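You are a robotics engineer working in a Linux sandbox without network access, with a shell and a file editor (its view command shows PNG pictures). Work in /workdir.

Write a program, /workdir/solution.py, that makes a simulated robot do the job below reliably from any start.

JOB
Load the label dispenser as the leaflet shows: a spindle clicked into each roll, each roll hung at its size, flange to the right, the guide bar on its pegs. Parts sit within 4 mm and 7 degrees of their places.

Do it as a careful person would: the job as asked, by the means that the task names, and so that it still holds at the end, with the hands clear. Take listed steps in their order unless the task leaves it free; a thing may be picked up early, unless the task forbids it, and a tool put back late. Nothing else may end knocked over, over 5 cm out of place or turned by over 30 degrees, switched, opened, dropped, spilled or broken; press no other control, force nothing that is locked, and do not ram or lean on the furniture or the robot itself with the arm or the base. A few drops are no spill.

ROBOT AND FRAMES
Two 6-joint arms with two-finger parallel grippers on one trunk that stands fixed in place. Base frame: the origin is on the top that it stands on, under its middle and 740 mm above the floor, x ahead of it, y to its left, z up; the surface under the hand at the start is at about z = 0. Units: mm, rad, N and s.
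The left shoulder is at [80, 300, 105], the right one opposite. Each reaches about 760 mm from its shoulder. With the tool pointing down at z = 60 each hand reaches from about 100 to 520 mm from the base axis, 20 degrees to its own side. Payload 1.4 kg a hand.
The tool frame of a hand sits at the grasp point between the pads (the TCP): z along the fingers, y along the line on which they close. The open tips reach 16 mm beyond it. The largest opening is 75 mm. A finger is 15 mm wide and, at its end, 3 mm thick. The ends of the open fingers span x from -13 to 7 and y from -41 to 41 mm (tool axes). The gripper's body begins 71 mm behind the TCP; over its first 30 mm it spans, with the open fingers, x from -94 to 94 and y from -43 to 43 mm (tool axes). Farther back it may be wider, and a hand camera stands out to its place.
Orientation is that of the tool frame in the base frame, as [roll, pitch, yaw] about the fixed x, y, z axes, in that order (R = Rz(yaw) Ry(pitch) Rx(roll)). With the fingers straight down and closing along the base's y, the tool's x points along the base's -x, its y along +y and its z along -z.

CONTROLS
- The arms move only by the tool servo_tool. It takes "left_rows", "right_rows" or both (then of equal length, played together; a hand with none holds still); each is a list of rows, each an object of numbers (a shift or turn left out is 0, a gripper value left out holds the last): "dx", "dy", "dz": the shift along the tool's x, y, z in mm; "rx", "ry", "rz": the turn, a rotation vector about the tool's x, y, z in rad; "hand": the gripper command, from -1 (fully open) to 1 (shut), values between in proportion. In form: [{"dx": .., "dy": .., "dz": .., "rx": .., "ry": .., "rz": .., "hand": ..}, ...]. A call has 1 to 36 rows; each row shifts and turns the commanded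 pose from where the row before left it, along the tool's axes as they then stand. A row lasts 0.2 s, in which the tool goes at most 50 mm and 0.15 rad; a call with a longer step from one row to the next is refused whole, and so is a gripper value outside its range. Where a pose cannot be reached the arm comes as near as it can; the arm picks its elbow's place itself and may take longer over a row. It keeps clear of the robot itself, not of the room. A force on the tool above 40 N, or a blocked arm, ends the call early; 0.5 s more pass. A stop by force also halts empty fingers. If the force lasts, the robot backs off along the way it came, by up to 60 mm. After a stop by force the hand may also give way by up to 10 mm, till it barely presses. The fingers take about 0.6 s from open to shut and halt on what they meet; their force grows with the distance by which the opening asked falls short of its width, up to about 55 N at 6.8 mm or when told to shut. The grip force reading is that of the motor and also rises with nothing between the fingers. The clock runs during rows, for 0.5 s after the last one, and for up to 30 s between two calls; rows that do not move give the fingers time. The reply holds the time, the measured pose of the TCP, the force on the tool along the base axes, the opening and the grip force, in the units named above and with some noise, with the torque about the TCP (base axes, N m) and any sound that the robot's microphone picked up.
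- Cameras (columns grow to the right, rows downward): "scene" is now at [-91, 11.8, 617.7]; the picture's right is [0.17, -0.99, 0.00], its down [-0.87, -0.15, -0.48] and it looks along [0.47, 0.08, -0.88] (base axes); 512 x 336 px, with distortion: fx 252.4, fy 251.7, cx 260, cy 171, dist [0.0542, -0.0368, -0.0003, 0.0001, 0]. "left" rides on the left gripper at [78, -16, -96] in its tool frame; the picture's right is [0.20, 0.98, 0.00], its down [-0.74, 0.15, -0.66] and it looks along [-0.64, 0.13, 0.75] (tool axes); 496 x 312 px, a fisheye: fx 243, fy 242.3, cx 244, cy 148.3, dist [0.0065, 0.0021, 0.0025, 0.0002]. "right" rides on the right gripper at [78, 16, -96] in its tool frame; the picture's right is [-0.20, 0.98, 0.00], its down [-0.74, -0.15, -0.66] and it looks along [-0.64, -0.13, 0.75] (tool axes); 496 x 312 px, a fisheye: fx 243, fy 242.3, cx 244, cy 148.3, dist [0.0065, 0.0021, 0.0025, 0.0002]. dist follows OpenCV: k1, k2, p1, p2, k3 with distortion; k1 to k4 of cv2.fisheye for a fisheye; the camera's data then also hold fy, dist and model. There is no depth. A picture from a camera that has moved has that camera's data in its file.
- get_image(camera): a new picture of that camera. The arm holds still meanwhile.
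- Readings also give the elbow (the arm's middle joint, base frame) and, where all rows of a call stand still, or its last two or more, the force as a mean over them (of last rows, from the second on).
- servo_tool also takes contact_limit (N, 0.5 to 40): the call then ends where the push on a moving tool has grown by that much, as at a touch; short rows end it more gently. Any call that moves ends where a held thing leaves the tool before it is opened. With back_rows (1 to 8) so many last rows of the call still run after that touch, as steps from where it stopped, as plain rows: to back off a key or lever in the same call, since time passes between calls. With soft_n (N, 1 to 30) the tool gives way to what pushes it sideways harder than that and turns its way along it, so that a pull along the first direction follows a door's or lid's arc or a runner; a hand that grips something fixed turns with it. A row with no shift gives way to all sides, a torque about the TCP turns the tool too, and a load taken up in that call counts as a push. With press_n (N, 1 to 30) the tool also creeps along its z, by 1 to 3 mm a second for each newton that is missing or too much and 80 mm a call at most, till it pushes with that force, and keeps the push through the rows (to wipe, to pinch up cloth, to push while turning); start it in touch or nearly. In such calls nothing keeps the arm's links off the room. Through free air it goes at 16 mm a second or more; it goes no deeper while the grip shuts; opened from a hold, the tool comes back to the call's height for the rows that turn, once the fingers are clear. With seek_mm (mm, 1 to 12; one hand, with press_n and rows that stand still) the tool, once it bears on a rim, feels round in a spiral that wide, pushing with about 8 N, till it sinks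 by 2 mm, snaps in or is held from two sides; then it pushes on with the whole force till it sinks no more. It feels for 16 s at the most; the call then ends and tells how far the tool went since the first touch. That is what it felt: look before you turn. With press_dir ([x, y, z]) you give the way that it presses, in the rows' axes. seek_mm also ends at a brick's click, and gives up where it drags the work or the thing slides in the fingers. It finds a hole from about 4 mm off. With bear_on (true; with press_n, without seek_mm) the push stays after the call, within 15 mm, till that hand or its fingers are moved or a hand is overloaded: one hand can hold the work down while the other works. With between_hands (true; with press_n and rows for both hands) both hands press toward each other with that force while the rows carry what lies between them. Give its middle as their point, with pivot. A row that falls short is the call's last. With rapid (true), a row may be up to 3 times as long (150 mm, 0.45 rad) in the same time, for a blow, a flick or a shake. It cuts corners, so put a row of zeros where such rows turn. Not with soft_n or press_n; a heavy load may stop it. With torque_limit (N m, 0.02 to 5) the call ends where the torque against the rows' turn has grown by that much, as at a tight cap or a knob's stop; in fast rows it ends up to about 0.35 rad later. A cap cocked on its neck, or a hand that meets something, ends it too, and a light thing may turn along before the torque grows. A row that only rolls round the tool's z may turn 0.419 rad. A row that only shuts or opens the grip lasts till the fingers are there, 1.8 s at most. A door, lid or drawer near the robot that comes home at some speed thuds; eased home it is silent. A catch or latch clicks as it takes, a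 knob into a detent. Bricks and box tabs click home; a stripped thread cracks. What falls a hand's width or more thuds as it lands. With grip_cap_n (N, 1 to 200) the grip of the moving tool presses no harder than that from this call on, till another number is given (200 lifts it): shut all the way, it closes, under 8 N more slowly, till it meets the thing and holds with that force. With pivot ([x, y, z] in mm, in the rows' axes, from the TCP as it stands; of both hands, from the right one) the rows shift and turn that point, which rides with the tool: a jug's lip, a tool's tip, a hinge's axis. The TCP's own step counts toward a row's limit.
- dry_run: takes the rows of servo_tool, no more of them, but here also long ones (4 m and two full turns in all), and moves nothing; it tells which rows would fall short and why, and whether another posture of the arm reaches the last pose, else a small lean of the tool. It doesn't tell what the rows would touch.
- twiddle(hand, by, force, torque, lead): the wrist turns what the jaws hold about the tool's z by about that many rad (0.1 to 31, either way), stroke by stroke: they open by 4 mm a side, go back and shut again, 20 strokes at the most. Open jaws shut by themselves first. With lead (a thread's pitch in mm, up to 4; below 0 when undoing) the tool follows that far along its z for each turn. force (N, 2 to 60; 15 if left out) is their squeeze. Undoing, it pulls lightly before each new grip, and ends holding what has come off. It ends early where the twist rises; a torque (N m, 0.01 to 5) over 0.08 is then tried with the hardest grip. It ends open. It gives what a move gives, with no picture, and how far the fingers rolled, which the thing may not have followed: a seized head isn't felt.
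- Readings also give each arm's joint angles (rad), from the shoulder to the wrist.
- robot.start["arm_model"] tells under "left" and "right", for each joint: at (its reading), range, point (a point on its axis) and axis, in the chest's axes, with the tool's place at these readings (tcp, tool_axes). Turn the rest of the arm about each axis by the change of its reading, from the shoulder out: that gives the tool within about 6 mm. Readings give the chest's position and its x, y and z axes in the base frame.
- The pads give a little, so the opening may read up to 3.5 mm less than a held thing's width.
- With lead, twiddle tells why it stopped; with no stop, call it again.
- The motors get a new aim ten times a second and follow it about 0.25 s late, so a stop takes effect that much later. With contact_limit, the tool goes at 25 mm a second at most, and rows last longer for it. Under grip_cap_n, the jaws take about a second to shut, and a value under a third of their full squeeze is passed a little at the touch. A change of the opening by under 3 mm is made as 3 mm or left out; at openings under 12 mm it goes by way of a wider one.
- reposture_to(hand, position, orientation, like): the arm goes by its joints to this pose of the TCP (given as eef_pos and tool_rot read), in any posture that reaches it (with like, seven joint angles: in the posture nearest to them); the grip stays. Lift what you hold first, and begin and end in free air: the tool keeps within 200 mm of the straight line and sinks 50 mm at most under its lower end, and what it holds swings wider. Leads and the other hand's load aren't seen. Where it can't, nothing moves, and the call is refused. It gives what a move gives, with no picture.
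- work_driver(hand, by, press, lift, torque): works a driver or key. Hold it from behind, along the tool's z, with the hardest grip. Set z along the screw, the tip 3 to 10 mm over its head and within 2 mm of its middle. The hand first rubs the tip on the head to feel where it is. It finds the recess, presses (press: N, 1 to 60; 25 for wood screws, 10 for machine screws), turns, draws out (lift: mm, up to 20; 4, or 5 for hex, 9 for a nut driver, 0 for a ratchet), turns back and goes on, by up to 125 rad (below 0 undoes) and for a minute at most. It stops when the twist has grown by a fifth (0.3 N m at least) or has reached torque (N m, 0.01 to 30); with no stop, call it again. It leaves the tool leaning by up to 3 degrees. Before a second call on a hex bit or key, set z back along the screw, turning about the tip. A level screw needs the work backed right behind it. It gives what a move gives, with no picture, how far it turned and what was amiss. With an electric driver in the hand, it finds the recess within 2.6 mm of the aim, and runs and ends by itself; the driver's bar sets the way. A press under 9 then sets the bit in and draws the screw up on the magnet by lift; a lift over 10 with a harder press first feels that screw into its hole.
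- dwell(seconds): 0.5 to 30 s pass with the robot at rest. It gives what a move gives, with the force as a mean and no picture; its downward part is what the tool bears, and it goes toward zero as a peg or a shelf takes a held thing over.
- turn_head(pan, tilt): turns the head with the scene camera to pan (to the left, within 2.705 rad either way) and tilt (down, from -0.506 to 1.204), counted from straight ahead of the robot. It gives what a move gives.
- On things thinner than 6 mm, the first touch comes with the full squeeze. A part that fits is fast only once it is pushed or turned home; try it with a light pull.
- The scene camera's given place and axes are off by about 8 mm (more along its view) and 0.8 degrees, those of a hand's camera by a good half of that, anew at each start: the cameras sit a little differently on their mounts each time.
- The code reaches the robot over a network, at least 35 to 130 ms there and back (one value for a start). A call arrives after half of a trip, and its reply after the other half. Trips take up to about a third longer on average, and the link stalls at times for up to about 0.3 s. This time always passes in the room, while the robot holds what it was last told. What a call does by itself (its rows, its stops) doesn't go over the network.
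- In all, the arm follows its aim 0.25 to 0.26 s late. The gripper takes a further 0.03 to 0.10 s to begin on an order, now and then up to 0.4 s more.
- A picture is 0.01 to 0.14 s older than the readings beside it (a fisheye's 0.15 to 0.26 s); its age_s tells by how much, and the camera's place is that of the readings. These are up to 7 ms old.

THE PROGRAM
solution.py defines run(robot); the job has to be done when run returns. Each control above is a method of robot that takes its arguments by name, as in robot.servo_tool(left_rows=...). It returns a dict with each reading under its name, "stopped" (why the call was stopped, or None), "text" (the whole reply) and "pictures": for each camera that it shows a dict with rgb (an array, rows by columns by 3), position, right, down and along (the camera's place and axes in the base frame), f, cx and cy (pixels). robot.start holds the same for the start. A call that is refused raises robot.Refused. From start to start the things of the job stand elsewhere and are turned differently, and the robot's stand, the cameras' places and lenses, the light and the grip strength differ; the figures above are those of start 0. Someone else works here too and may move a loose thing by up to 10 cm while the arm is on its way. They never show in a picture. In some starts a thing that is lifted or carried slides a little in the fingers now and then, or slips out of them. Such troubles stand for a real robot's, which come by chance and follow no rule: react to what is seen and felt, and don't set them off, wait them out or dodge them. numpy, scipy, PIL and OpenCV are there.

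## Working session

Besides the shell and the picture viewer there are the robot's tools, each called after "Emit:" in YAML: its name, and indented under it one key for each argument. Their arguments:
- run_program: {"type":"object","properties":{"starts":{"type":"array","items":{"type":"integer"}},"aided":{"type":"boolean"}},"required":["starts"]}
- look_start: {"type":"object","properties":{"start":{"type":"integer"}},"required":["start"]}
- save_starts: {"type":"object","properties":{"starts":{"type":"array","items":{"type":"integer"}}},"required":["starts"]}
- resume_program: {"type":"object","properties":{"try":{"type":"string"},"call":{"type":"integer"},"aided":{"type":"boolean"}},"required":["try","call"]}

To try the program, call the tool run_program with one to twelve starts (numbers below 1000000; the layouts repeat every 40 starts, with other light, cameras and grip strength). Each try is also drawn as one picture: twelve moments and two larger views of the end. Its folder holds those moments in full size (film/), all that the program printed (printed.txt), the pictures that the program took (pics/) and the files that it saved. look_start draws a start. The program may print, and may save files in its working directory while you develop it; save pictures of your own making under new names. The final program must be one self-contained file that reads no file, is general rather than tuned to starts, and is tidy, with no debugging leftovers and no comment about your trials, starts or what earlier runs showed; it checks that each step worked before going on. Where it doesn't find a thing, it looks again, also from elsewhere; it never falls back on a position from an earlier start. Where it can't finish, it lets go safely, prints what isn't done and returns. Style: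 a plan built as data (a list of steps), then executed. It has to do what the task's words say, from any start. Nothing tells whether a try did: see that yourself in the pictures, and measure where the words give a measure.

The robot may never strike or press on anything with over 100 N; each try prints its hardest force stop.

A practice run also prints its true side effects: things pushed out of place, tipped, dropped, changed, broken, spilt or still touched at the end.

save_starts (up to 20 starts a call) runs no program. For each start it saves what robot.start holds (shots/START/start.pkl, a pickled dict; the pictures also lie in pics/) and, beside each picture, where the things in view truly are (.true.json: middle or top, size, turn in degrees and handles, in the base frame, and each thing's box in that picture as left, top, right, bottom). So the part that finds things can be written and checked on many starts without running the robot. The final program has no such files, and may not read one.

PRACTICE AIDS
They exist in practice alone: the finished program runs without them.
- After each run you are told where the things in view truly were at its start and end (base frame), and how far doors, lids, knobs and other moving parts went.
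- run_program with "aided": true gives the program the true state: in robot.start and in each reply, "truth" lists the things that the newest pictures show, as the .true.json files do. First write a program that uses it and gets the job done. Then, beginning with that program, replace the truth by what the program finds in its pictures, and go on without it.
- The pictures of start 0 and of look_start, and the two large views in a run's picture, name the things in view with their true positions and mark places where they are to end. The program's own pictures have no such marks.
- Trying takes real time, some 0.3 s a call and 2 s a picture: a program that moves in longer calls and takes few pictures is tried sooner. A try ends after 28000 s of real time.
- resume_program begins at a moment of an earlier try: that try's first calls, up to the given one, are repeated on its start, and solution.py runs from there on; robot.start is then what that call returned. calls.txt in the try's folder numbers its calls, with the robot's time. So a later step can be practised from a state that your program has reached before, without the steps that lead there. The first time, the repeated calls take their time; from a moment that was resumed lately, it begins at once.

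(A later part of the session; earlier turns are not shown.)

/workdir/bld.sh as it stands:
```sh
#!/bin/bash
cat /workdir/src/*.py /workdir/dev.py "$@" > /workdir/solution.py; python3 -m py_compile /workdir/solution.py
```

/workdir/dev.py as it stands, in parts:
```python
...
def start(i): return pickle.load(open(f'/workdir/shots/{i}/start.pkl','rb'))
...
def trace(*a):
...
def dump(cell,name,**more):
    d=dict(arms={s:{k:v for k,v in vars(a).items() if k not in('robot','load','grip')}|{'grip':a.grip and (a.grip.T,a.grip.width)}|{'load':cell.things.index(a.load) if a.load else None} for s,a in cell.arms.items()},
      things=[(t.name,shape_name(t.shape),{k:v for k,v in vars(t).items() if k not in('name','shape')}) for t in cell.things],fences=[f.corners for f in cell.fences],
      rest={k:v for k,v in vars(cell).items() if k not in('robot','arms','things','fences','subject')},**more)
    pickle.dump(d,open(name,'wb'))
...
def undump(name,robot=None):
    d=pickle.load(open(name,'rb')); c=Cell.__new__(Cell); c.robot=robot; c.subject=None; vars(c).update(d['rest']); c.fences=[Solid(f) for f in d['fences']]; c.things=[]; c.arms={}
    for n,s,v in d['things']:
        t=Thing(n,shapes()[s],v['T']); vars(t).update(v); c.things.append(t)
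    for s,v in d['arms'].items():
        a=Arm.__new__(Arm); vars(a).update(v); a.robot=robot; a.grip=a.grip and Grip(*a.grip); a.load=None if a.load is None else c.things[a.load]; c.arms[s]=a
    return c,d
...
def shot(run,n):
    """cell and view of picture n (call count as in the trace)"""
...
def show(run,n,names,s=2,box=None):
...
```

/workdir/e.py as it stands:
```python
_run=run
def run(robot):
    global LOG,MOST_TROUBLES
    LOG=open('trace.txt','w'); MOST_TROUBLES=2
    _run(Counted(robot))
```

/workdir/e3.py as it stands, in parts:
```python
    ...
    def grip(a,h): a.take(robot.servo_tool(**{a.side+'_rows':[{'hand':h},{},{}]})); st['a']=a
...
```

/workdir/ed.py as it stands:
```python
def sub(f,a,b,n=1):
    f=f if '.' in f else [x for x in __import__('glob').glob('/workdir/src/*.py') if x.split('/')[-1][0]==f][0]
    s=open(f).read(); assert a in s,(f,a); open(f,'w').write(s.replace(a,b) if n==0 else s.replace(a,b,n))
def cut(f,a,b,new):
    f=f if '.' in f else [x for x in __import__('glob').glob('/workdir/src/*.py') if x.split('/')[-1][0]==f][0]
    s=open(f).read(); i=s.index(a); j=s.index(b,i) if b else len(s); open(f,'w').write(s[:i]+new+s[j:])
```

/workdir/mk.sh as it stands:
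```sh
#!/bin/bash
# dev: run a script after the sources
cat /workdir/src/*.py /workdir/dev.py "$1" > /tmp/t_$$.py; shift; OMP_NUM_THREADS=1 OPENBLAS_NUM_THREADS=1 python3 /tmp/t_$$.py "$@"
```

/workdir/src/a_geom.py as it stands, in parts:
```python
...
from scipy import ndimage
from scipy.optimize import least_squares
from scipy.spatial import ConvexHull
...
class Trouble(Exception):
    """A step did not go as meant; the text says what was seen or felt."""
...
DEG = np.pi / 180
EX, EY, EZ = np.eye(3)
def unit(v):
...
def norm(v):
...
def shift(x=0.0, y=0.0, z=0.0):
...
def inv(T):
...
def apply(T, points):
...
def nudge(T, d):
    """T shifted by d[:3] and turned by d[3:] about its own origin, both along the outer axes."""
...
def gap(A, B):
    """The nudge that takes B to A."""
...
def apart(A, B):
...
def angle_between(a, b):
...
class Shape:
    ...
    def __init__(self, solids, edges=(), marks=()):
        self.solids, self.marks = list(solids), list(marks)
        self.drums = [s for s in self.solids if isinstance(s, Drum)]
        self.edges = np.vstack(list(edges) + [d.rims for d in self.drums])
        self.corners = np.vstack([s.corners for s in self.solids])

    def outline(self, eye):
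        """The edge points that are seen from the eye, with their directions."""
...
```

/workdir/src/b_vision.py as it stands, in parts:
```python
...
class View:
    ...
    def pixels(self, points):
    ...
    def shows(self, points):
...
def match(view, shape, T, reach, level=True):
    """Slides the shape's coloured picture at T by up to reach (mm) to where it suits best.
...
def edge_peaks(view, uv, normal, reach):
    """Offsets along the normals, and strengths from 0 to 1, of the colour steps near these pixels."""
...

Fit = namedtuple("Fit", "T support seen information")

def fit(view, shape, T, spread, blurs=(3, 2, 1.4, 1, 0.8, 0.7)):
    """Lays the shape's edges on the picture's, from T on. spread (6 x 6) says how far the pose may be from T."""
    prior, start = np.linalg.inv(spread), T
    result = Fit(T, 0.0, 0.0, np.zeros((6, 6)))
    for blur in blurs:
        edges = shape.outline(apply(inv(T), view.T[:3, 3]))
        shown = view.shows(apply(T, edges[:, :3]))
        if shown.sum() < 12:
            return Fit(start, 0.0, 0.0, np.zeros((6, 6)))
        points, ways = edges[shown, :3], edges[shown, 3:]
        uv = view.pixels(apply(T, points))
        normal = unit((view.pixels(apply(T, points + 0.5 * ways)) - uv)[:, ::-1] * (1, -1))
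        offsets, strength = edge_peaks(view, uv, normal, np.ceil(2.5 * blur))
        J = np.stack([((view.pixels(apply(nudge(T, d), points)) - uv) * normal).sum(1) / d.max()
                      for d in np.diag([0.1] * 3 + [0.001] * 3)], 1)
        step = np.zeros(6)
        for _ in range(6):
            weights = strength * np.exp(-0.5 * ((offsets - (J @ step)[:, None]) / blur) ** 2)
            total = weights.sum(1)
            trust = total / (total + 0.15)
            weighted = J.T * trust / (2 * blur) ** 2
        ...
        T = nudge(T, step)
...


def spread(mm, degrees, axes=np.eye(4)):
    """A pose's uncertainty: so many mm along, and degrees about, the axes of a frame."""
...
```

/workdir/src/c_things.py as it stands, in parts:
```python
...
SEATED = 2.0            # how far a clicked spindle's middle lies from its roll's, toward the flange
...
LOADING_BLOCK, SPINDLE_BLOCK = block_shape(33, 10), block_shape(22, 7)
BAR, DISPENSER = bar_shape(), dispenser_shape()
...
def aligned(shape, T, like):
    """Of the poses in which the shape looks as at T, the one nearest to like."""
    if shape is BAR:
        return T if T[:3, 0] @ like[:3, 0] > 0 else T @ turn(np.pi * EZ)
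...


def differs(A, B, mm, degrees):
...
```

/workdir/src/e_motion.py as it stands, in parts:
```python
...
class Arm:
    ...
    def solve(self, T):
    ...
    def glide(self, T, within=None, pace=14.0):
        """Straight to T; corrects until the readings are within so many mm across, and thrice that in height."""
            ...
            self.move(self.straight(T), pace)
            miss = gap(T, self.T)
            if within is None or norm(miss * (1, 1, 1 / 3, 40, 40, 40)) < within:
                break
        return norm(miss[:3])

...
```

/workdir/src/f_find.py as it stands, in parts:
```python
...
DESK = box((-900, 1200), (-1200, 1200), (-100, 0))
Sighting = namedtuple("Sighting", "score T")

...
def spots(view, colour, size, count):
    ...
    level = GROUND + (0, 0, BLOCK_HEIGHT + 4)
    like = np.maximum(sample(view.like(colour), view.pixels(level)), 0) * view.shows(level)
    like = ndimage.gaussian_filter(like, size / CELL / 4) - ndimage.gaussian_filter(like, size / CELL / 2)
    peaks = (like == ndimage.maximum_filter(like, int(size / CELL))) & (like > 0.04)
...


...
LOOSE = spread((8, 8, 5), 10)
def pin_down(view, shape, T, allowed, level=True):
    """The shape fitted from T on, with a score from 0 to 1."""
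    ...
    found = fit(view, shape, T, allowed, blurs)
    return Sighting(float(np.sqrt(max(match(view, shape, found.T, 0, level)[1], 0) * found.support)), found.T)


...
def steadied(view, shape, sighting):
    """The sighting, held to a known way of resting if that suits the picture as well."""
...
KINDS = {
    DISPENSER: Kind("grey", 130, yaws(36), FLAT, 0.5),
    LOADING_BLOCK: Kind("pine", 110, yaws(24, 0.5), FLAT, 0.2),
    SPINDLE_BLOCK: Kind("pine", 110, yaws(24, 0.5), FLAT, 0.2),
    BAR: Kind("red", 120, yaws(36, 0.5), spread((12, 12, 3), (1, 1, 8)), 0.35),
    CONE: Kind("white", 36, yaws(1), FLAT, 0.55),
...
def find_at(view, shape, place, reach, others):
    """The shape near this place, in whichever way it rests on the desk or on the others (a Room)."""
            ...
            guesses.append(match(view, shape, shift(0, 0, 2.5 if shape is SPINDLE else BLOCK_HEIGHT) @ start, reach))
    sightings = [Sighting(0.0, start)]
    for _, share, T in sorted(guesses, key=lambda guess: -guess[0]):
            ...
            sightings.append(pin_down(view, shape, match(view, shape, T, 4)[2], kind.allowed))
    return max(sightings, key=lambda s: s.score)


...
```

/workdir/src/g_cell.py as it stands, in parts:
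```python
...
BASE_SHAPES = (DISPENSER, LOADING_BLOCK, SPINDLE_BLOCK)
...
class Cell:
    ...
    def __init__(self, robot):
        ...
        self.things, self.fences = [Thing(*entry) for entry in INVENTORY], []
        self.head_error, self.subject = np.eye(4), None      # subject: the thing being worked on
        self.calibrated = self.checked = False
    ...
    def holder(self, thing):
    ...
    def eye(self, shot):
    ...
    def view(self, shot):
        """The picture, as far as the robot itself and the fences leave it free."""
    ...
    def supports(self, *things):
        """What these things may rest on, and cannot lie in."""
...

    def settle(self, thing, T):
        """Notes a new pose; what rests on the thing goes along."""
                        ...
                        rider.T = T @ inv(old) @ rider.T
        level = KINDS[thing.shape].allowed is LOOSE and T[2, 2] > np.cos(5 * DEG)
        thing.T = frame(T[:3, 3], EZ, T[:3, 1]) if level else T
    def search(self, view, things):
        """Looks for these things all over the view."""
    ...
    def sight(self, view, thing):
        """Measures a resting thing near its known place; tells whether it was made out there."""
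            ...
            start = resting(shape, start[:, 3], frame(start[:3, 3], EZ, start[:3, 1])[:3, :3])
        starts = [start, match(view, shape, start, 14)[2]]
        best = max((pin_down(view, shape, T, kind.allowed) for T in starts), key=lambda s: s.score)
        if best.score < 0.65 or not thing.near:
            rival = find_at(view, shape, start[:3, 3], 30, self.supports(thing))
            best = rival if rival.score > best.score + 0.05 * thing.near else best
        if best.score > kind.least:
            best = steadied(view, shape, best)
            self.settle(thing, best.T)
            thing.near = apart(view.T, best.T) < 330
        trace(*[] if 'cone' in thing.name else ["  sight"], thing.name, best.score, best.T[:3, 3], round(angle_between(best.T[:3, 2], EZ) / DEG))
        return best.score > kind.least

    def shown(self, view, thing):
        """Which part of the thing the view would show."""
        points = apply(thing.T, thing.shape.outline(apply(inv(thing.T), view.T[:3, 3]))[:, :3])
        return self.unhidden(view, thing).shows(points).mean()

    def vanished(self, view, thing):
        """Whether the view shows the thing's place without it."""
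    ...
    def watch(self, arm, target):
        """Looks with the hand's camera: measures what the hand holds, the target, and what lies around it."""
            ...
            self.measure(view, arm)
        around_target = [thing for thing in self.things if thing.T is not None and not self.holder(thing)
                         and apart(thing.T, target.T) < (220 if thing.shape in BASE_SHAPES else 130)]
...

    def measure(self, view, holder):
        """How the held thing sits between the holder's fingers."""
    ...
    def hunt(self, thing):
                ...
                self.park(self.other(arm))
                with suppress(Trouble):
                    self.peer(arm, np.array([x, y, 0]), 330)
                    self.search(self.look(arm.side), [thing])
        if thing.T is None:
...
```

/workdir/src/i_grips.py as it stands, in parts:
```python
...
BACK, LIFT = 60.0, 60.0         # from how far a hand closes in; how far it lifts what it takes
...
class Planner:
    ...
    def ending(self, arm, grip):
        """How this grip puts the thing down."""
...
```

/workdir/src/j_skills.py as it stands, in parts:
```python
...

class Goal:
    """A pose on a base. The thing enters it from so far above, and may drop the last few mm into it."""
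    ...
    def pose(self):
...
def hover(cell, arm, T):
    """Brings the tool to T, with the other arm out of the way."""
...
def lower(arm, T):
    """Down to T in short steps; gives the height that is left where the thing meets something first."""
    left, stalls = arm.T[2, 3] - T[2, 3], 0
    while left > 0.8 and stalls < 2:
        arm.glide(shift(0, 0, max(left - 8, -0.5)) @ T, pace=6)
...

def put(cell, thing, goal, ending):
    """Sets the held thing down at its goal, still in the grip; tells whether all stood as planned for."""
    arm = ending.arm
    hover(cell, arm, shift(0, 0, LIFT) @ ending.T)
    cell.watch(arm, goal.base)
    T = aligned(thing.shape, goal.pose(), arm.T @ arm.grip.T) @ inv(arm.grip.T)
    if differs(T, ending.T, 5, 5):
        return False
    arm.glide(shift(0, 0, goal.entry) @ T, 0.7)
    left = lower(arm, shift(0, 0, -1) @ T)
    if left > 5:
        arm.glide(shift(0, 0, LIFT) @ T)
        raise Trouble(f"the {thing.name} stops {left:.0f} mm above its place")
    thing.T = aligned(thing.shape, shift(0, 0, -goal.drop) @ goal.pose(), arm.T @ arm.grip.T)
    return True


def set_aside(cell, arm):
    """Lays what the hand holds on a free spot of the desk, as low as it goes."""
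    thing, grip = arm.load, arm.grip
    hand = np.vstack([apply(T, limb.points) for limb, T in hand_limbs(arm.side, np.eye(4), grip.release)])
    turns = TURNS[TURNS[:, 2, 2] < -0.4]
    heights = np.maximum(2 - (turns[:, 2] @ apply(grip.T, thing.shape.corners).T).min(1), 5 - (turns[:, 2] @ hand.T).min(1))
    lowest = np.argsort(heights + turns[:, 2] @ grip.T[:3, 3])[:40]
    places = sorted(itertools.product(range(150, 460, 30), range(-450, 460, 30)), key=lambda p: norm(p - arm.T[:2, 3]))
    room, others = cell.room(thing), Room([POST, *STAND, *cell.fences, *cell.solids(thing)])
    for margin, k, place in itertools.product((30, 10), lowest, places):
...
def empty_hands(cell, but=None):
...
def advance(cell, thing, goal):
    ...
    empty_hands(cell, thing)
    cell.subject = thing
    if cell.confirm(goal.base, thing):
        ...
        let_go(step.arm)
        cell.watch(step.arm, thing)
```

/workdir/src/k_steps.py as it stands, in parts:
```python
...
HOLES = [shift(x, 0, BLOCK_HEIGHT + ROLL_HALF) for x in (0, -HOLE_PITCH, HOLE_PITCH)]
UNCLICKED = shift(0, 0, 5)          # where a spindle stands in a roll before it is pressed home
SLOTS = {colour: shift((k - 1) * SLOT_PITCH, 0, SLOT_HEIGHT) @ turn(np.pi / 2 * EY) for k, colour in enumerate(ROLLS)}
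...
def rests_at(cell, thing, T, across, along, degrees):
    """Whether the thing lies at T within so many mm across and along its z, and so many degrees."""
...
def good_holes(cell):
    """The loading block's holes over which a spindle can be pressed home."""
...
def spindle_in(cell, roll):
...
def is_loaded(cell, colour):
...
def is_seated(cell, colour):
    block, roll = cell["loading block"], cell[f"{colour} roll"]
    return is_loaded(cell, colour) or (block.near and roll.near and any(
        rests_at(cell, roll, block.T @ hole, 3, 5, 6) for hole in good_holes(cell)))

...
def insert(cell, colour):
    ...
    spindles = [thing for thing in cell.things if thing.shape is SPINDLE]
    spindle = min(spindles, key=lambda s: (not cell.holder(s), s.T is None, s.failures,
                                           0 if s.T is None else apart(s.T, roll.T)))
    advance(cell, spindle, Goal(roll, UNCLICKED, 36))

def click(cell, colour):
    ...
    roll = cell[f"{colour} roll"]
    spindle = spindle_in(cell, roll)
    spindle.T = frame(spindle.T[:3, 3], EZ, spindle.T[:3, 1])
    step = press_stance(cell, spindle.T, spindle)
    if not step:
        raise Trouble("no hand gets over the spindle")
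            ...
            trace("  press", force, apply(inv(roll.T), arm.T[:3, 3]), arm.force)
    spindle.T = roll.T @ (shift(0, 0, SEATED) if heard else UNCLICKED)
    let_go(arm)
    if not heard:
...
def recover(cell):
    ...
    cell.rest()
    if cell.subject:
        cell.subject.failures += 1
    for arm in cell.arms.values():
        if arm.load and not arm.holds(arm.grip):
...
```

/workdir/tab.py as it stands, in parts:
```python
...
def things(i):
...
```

View /workdir/v/a.png

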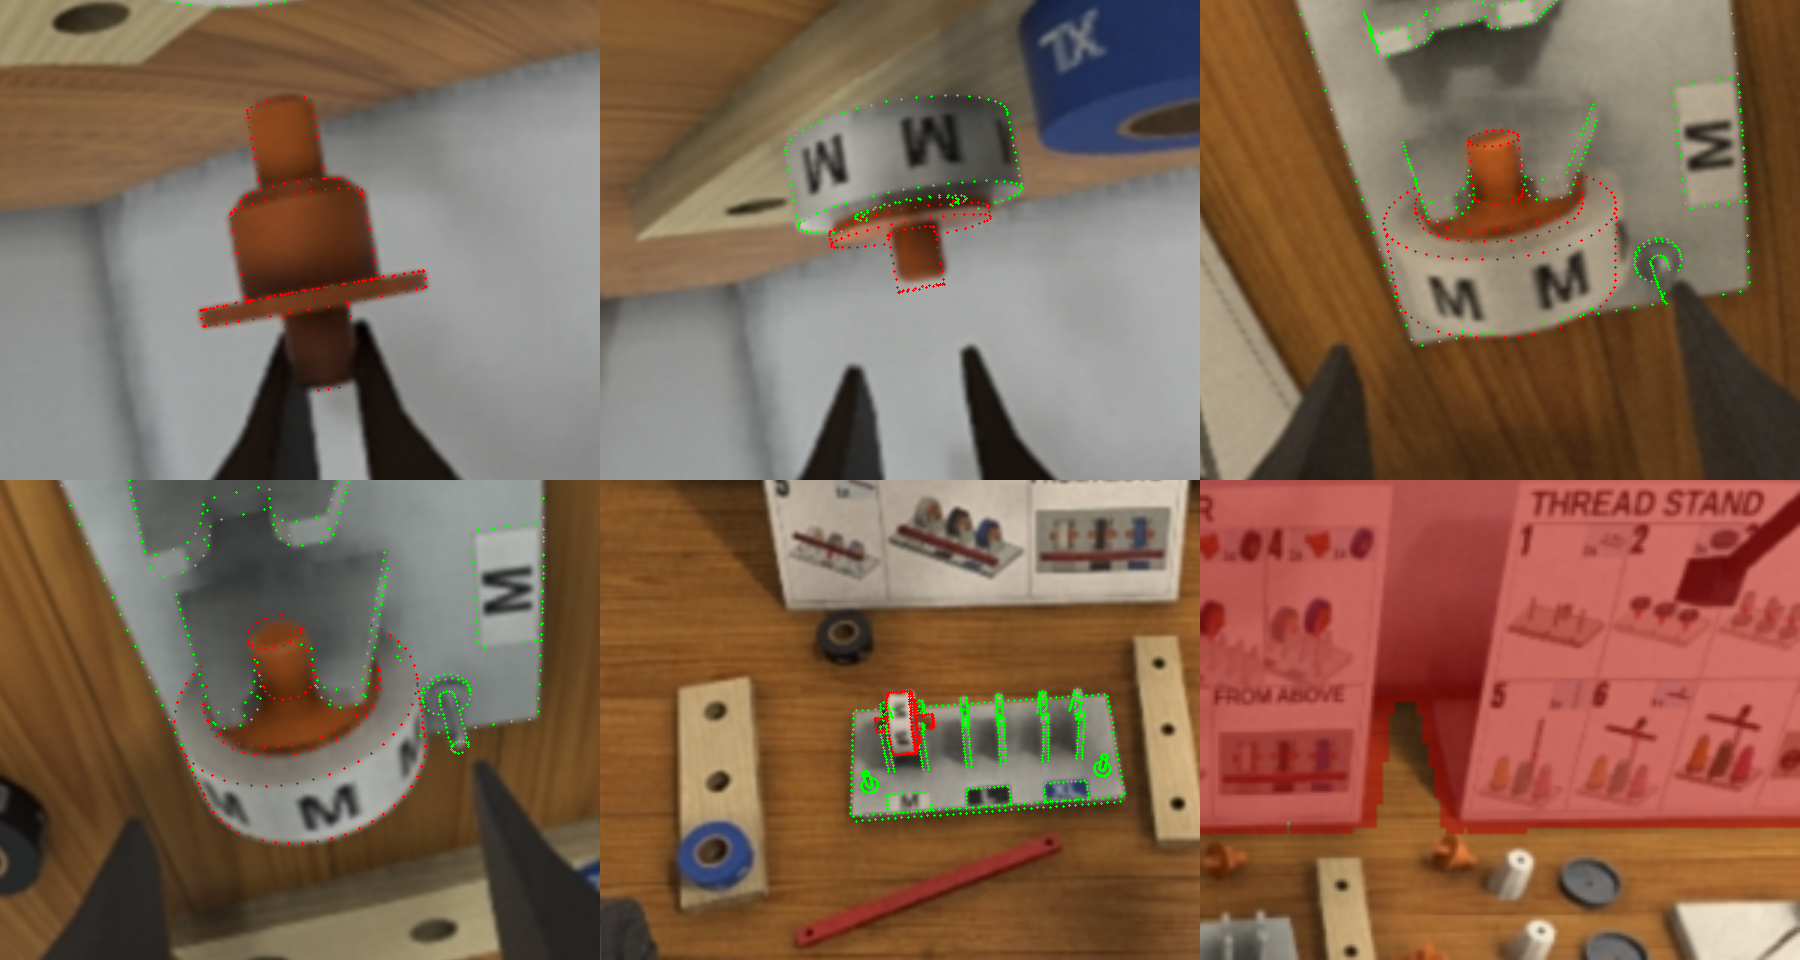

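```bash
cd /workdir; python3 - <<'E'
from ed import *
sub('a',"        self.corners = np.vstack([s.corners for s in self.solids])\n","        self.corners = np.vstack([s.corners for s in self.solids])\n        self.radius = np.linalg.norm(self.edges[:, :3], axis=1).mean()\n")
cut('b','    prior, start = np.linalg.inv(spread), T','def spread(','''    prior, start, swell = block_diag(np.linalg.inv(spread), (shape.radius / EDGE_DOUBT) ** 2), T, 0.0
    for blur in blurs:
        edges = shape.outline(apply(inv(T), view.T[:3, 3]))
        shown = view.shows(apply(T, edges[:, :3]))
        if shown.sum() < 12:
            return Fit(start, 0.0, 0.0, np.zeros((6, 6)))
        points, ways = edges[shown, :3] * (1 + swell), edges[shown, 3:]
        uv = view.pixels(apply(T, points))
        normal = unit((view.pixels(apply(T, points + 0.5 * ways)) - uv)[:, ::-1] * (1, -1))
        offsets, strength = edge_peaks(view, uv, normal, np.ceil(2.5 * blur))
        J = np.stack([((view.pixels(apply(nudge(T, d[:6]), points * (1 + d[6]))) - uv) * normal).sum(1) / d.max()
                      for d in np.diag([0.1] * 3 + [0.001] * 4)], 1)
        step = np.zeros(7)
        for _ in range(6):
            weights = strength * np.exp(-0.5 * ((offsets - (J @ step)[:, None]) / blur) ** 2)
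            total = weights.sum(1)
            trust = total / (total + 0.15)
            weighted = J.T * trust / (2 * blur) ** 2
            aim = (weights * offsets).sum(1) / (total + 1e-9)
            step = np.linalg.solve(weighted @ J + prior, weighted @ aim - prior @ np.r_[gap(T, start), swell])
        T, swell = nudge(T, step[:6]), swell + step[6]
    H = weighted @ J
    return Fit(T, float(trust.mean()), float(shown.mean()), H[:6, :6] - np.outer(H[6, :6], H[6, :6]) / (H + prior)[6, 6])


''')
sub('b','Fit = namedtuple(','EDGE_DOUBT = 0.25       # by how many mm a thing may look larger or smaller than it is\nFit = namedtuple(')
sub('a','from scipy.optimize','from scipy.linalg import block_diag\nfrom scipy.optimize')
sub('f',"    return Sighting(float(np.sqrt(max(match(view, shape, found.T, 0, level)[1], 0) * found.support)), found.T)",
"    share = max(match(view, shape, found.T, 0, level)[1], 0)\n    return Sighting(float(np.sqrt(share * found.support)), found.T, found.seen)")
sub('f','"score T")','"score T seen")')
sub('f',"Sighting(0.0, start)","Sighting(0.0, start, 0.0)")
sub('f',"    return max(sightings, key=lambda s: s.score)","    return max((s._replace(score=s.score * min(1, s.seen / 0.6)) for s in sightings), key=lambda s: s.score)")
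sub('f',"* view.shows(level)\n","* view.shows(level) * (level[..., 0] < 600)\n")
cut('g','        starts = [start, match(view, shape, start, 14)[2]]','    def shown(','''        starts = [start, match(view, shape, start, 14)[2]]
        best = max((pin_down(view, shape, T, kind.allowed) for T in starts), key=lambda s: s.score)
        if best.score < 0.5 or not thing.near:
            rival = find_at(view, shape, start[:3, 3], 30, self.supports(thing))
            best = rival if rival.score > best.score + 0.15 * thing.near else best
        best = steadied(view, shape, best)
        if thing.near and kind.allowed is LOOSE:
            kept = pin_down(view, shape, start, spread(1.5, 1.5))
            best = kept if kept.score > best.score - 0.04 else best
        seen = best.score > kind.least
        if seen:
            self.settle(thing, best.T)
            thing.near = apart(view.T, best.T) < 330 and best.score > kind.least + 0.1 * (not thing.near)
        trace(*[] if 'cone' in thing.name else ["  sight"], thing.name, best.score, best.T[:3, 3], round(angle_between(best.T[:3, 2], EZ) / DEG))
        return seen

''')
cut('g','        around_target = [','    def measure(','''        nearby = [thing for thing in self.things if thing.T is not None and not self.holder(thing)
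                  and apart(thing.T, target.T) < (220 if thing.shape in BASE_SHAPES else 130)]
        for thing in nearby:
            if thing is target or self.vanished(view, thing) or self.carries(thing, target):
                if not self.sight(view, thing) and thing is target:
                    thing.near = False
                    raise Trouble(f"the {thing.name} is not where it was")
            elif not thing.near and self.shown(view, thing) > 0.6:
                self.sight(view, thing)

''')
cut('g','    def settle(self','        level = KINDS','''    def carries(self, base, rider):
        if base.shape not in BASE_SHAPES or rider.T is None or rider.T[2, 3] < 15 or self.holder(rider):
            return False
        place, corners = apply(inv(base.T), rider.T[:3, 3])[:2], base.shape.corners[:, :2]
        return ((corners.min(0) < place) & (place < corners.max(0))).all()

    def settle(self, thing, T):
        """Notes a new pose; what rests on the thing goes along."""
        T = aligned(thing.shape, T, thing.T)
        for rider in [rider for rider in self.things if self.carries(thing, rider)]:
            rider.T = T @ inv(thing.T) @ rider.T
''')
sub('c',"    if shape is BAR:","    if shape in (BAR, LOADING_BLOCK, SPINDLE_BLOCK):")
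sub('g',"self.head_error, self.subject = np.eye(4), None      # subject: the thing being worked on","self.head_error, self.subjects = np.eye(4), ()       # subjects: the things being worked on")
sub('j',"cell.subject = thing","cell.subjects = thing, goal.base")
sub('k','''    if cell.subject:
        cell.subject.failures += 1
''','''    for thing in cell.subjects:
        thing.failures, thing.near = thing.failures + 1, False
''')
sub('dev.py',"'subject'","'subjects'"); sub('dev.py',"c.subject=None","c.subjects=()")
sub('k',"(not cell.holder(s), s.T is None, s.failures,","(not cell.holder(s), s.T is None, s.failures, s not in cell.subjects,")
sub('k',"UNCLICKED = shift(0, 0, 5)          # where a spindle stands in a roll before it is pressed home","IN_ROLL = shift(0, 0, SEATED)")
sub('k',"    spindle.T = roll.T @ (shift(0, 0, SEATED) if heard else UNCLICKED)\n","    spindle.T = roll.T @ IN_ROLL\n")
sub('k',"Goal(roll, UNCLICKED, 36)","Goal(roll, IN_ROLL, 39, 3)")
sub('k',"UNCLICKED","IN_ROLL",0)
sub('k',"    spindle = spindle_in(cell, roll)\n","    spindle = spindle_in(cell, roll)\n    cell.subjects = spindle, roll\n    empty_hands(cell)\n")
sub('k',"rests_at(cell, roll, block.T @ hole, 3, 5, 6) for hole in good_holes(cell)))","rests_at(cell, roll, block.T @ hole, leeway, 5, 6) for hole in good_holes(cell)))")
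sub('k',"    return is_loaded(cell, colour) or (block.near","    leeway = 5 if spindle_in(cell, roll) or any(arm.load for arm in cell.arms.values()) else 3\n    return is_loaded(cell, colour) or (block.near")
cut('j','def put(','def set_aside','''def put(cell, thing, goal, ending):
    """Sets the held thing down at its goal, still in the grip; tells whether all stood as planned for."""
    arm = ending.arm
    hover(cell, arm, shift(0, 0, LIFT) @ ending.T)
    for height in (goal.entry + 3, goal.entry)[goal.entry < 20:]:
        cell.watch(arm, goal.base)
        T = aligned(thing.shape, goal.pose(), arm.T @ arm.grip.T) @ inv(arm.grip.T)
        if differs(T, ending.T, 6, 5):
            return False
        arm.glide(shift(0, 0, height) @ T, 0.7 if height == goal.entry else None)
    ahead = unit((T[:3, 3] - (T @ arm.mount)[:3, 3]) * (1, 1, 0))       # the way in which the camera is least sure
    left = lower(arm, T)
    for along, across in FEELERS:
        if left > 3:
            aim = pose(None, along * ahead + across * np.cross(EZ, ahead)) @ T
            arm.glide(shift(0, 0, left + 4) @ aim, 0.9)
            left = lower(arm, aim)
    if left > 3:
        arm.glide(shift(0, 0, LIFT) @ T)
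        raise Trouble(f"the {thing.name} stops {left:.0f} mm above its place")
    thing.T = aligned(thing.shape, shift(0, 0, -goal.drop) @ goal.pose(), arm.T @ arm.grip.T)
    thing.near = True
    return True


''')
sub('j','class Goal:','FEELERS = ((-2, 0), (2, 0), (0, 2), (0, -2))     # where to try next when a thing does not go in, in mm\n\n\nclass Goal:')
sub('j',"        cell.watch(step.arm, thing)\n","        with suppress(Trouble):\n            cell.watch(step.arm, thing)\n")
sub('j',"    while left > 0.8 and stalls < 2:","    while left > 1.3 and stalls < 2:")
sub('e',"            miss = gap(T, self.T)\n","            miss = gap(T, self.T)\n            trace(*(['      glide', miss * [1, 1, 1, 57, 57, 57]] if _ > 3 else ['cone']))\n")
E
cat > t.py <<'E'
for run,n,names in (('014_start0',83,['white roll']),('014_start0',167,['white roll','s']),('014_start3',225,['dispenser','white roll']),('014_start0',249,['dispenser','white roll']),('014_start0',253,['dispenser','white roll'])): show(run,n,names)
for run in ('014_start0','014_start3'):
    c,v=shot(run,60 if run[-1]=='0' else 80); t=time.time(); c.search(v,c.things[1:]); print(time.time()-t)
E
./mk.sh t.py; ./bld.sh e.py
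```

```text
[0s c0 p0]   sight white roll 0.9 [255.09 269.2   28.83] 1
[0s c0 p0]   sight white roll 0.66 [255.79 269.29  29.81] 1
[0s c0 p0]   sight spindle 0.29 [262.98 278.55  31.33] 1
[0s c0 p0]   sight dispenser 0.78 [321.49 -84.06   0.29] 0
[0s c0 p0]   sight white roll 0.63 [327.99 -11.85  51.61] 91
[0s c0 p0]   sight dispenser 0.77 [302.12  24.74   0.77] 0
[0s c0 p0]   sight white roll 0.62 [296.71  96.16  52.72] 91
[0s c0 p0]   sight dispenser 0.78 [301.98  25.55   0.16] 0
[0s c0 p0]   sight white roll 0.55 [296.51  97.65  51.88] 91
[0s c0 p0]   sight white roll 0.87 [255.39 266.68  27.96] 0
[0s c0 p0]   sight black roll 0.71 [430.14 171.54  10.02] 0
[0s c0 p0]   sight blue roll 0.73 [177.55 250.6   27.92] 0
[0s c0 p0]   sight spindle 0.8 [425.54 -31.19  14.57] 67
[0s c0 p0]   sight spindle 0.7 [ 299.81 -213.09   14.56] 67
[0s c0 p0]   sight spindle 0.69 [ 431.15 -267.95   14.59] 67
7.20916485786438
[0s c0 p0]   sight white roll 0.84 [205.14 305.48  10.09] 0
[0s c0 p0]   sight black roll 0.6 [291.36 248.25  15.89] 39
[0s c0 p0]   sight blue roll 0.71 [127.89 198.19  28.05] 0
[0s c0 p0]   sight spindle 0.61 [ 342.11 -246.43   27.99] 0
[0s c0 p0]   sight spindle 0.56 [ 262.8  -246.87   27.99] 0
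[0s c0 p0]   sight spindle 0.47 [ 183.14 -247.32   27.97] 0
6.935862302780151
```

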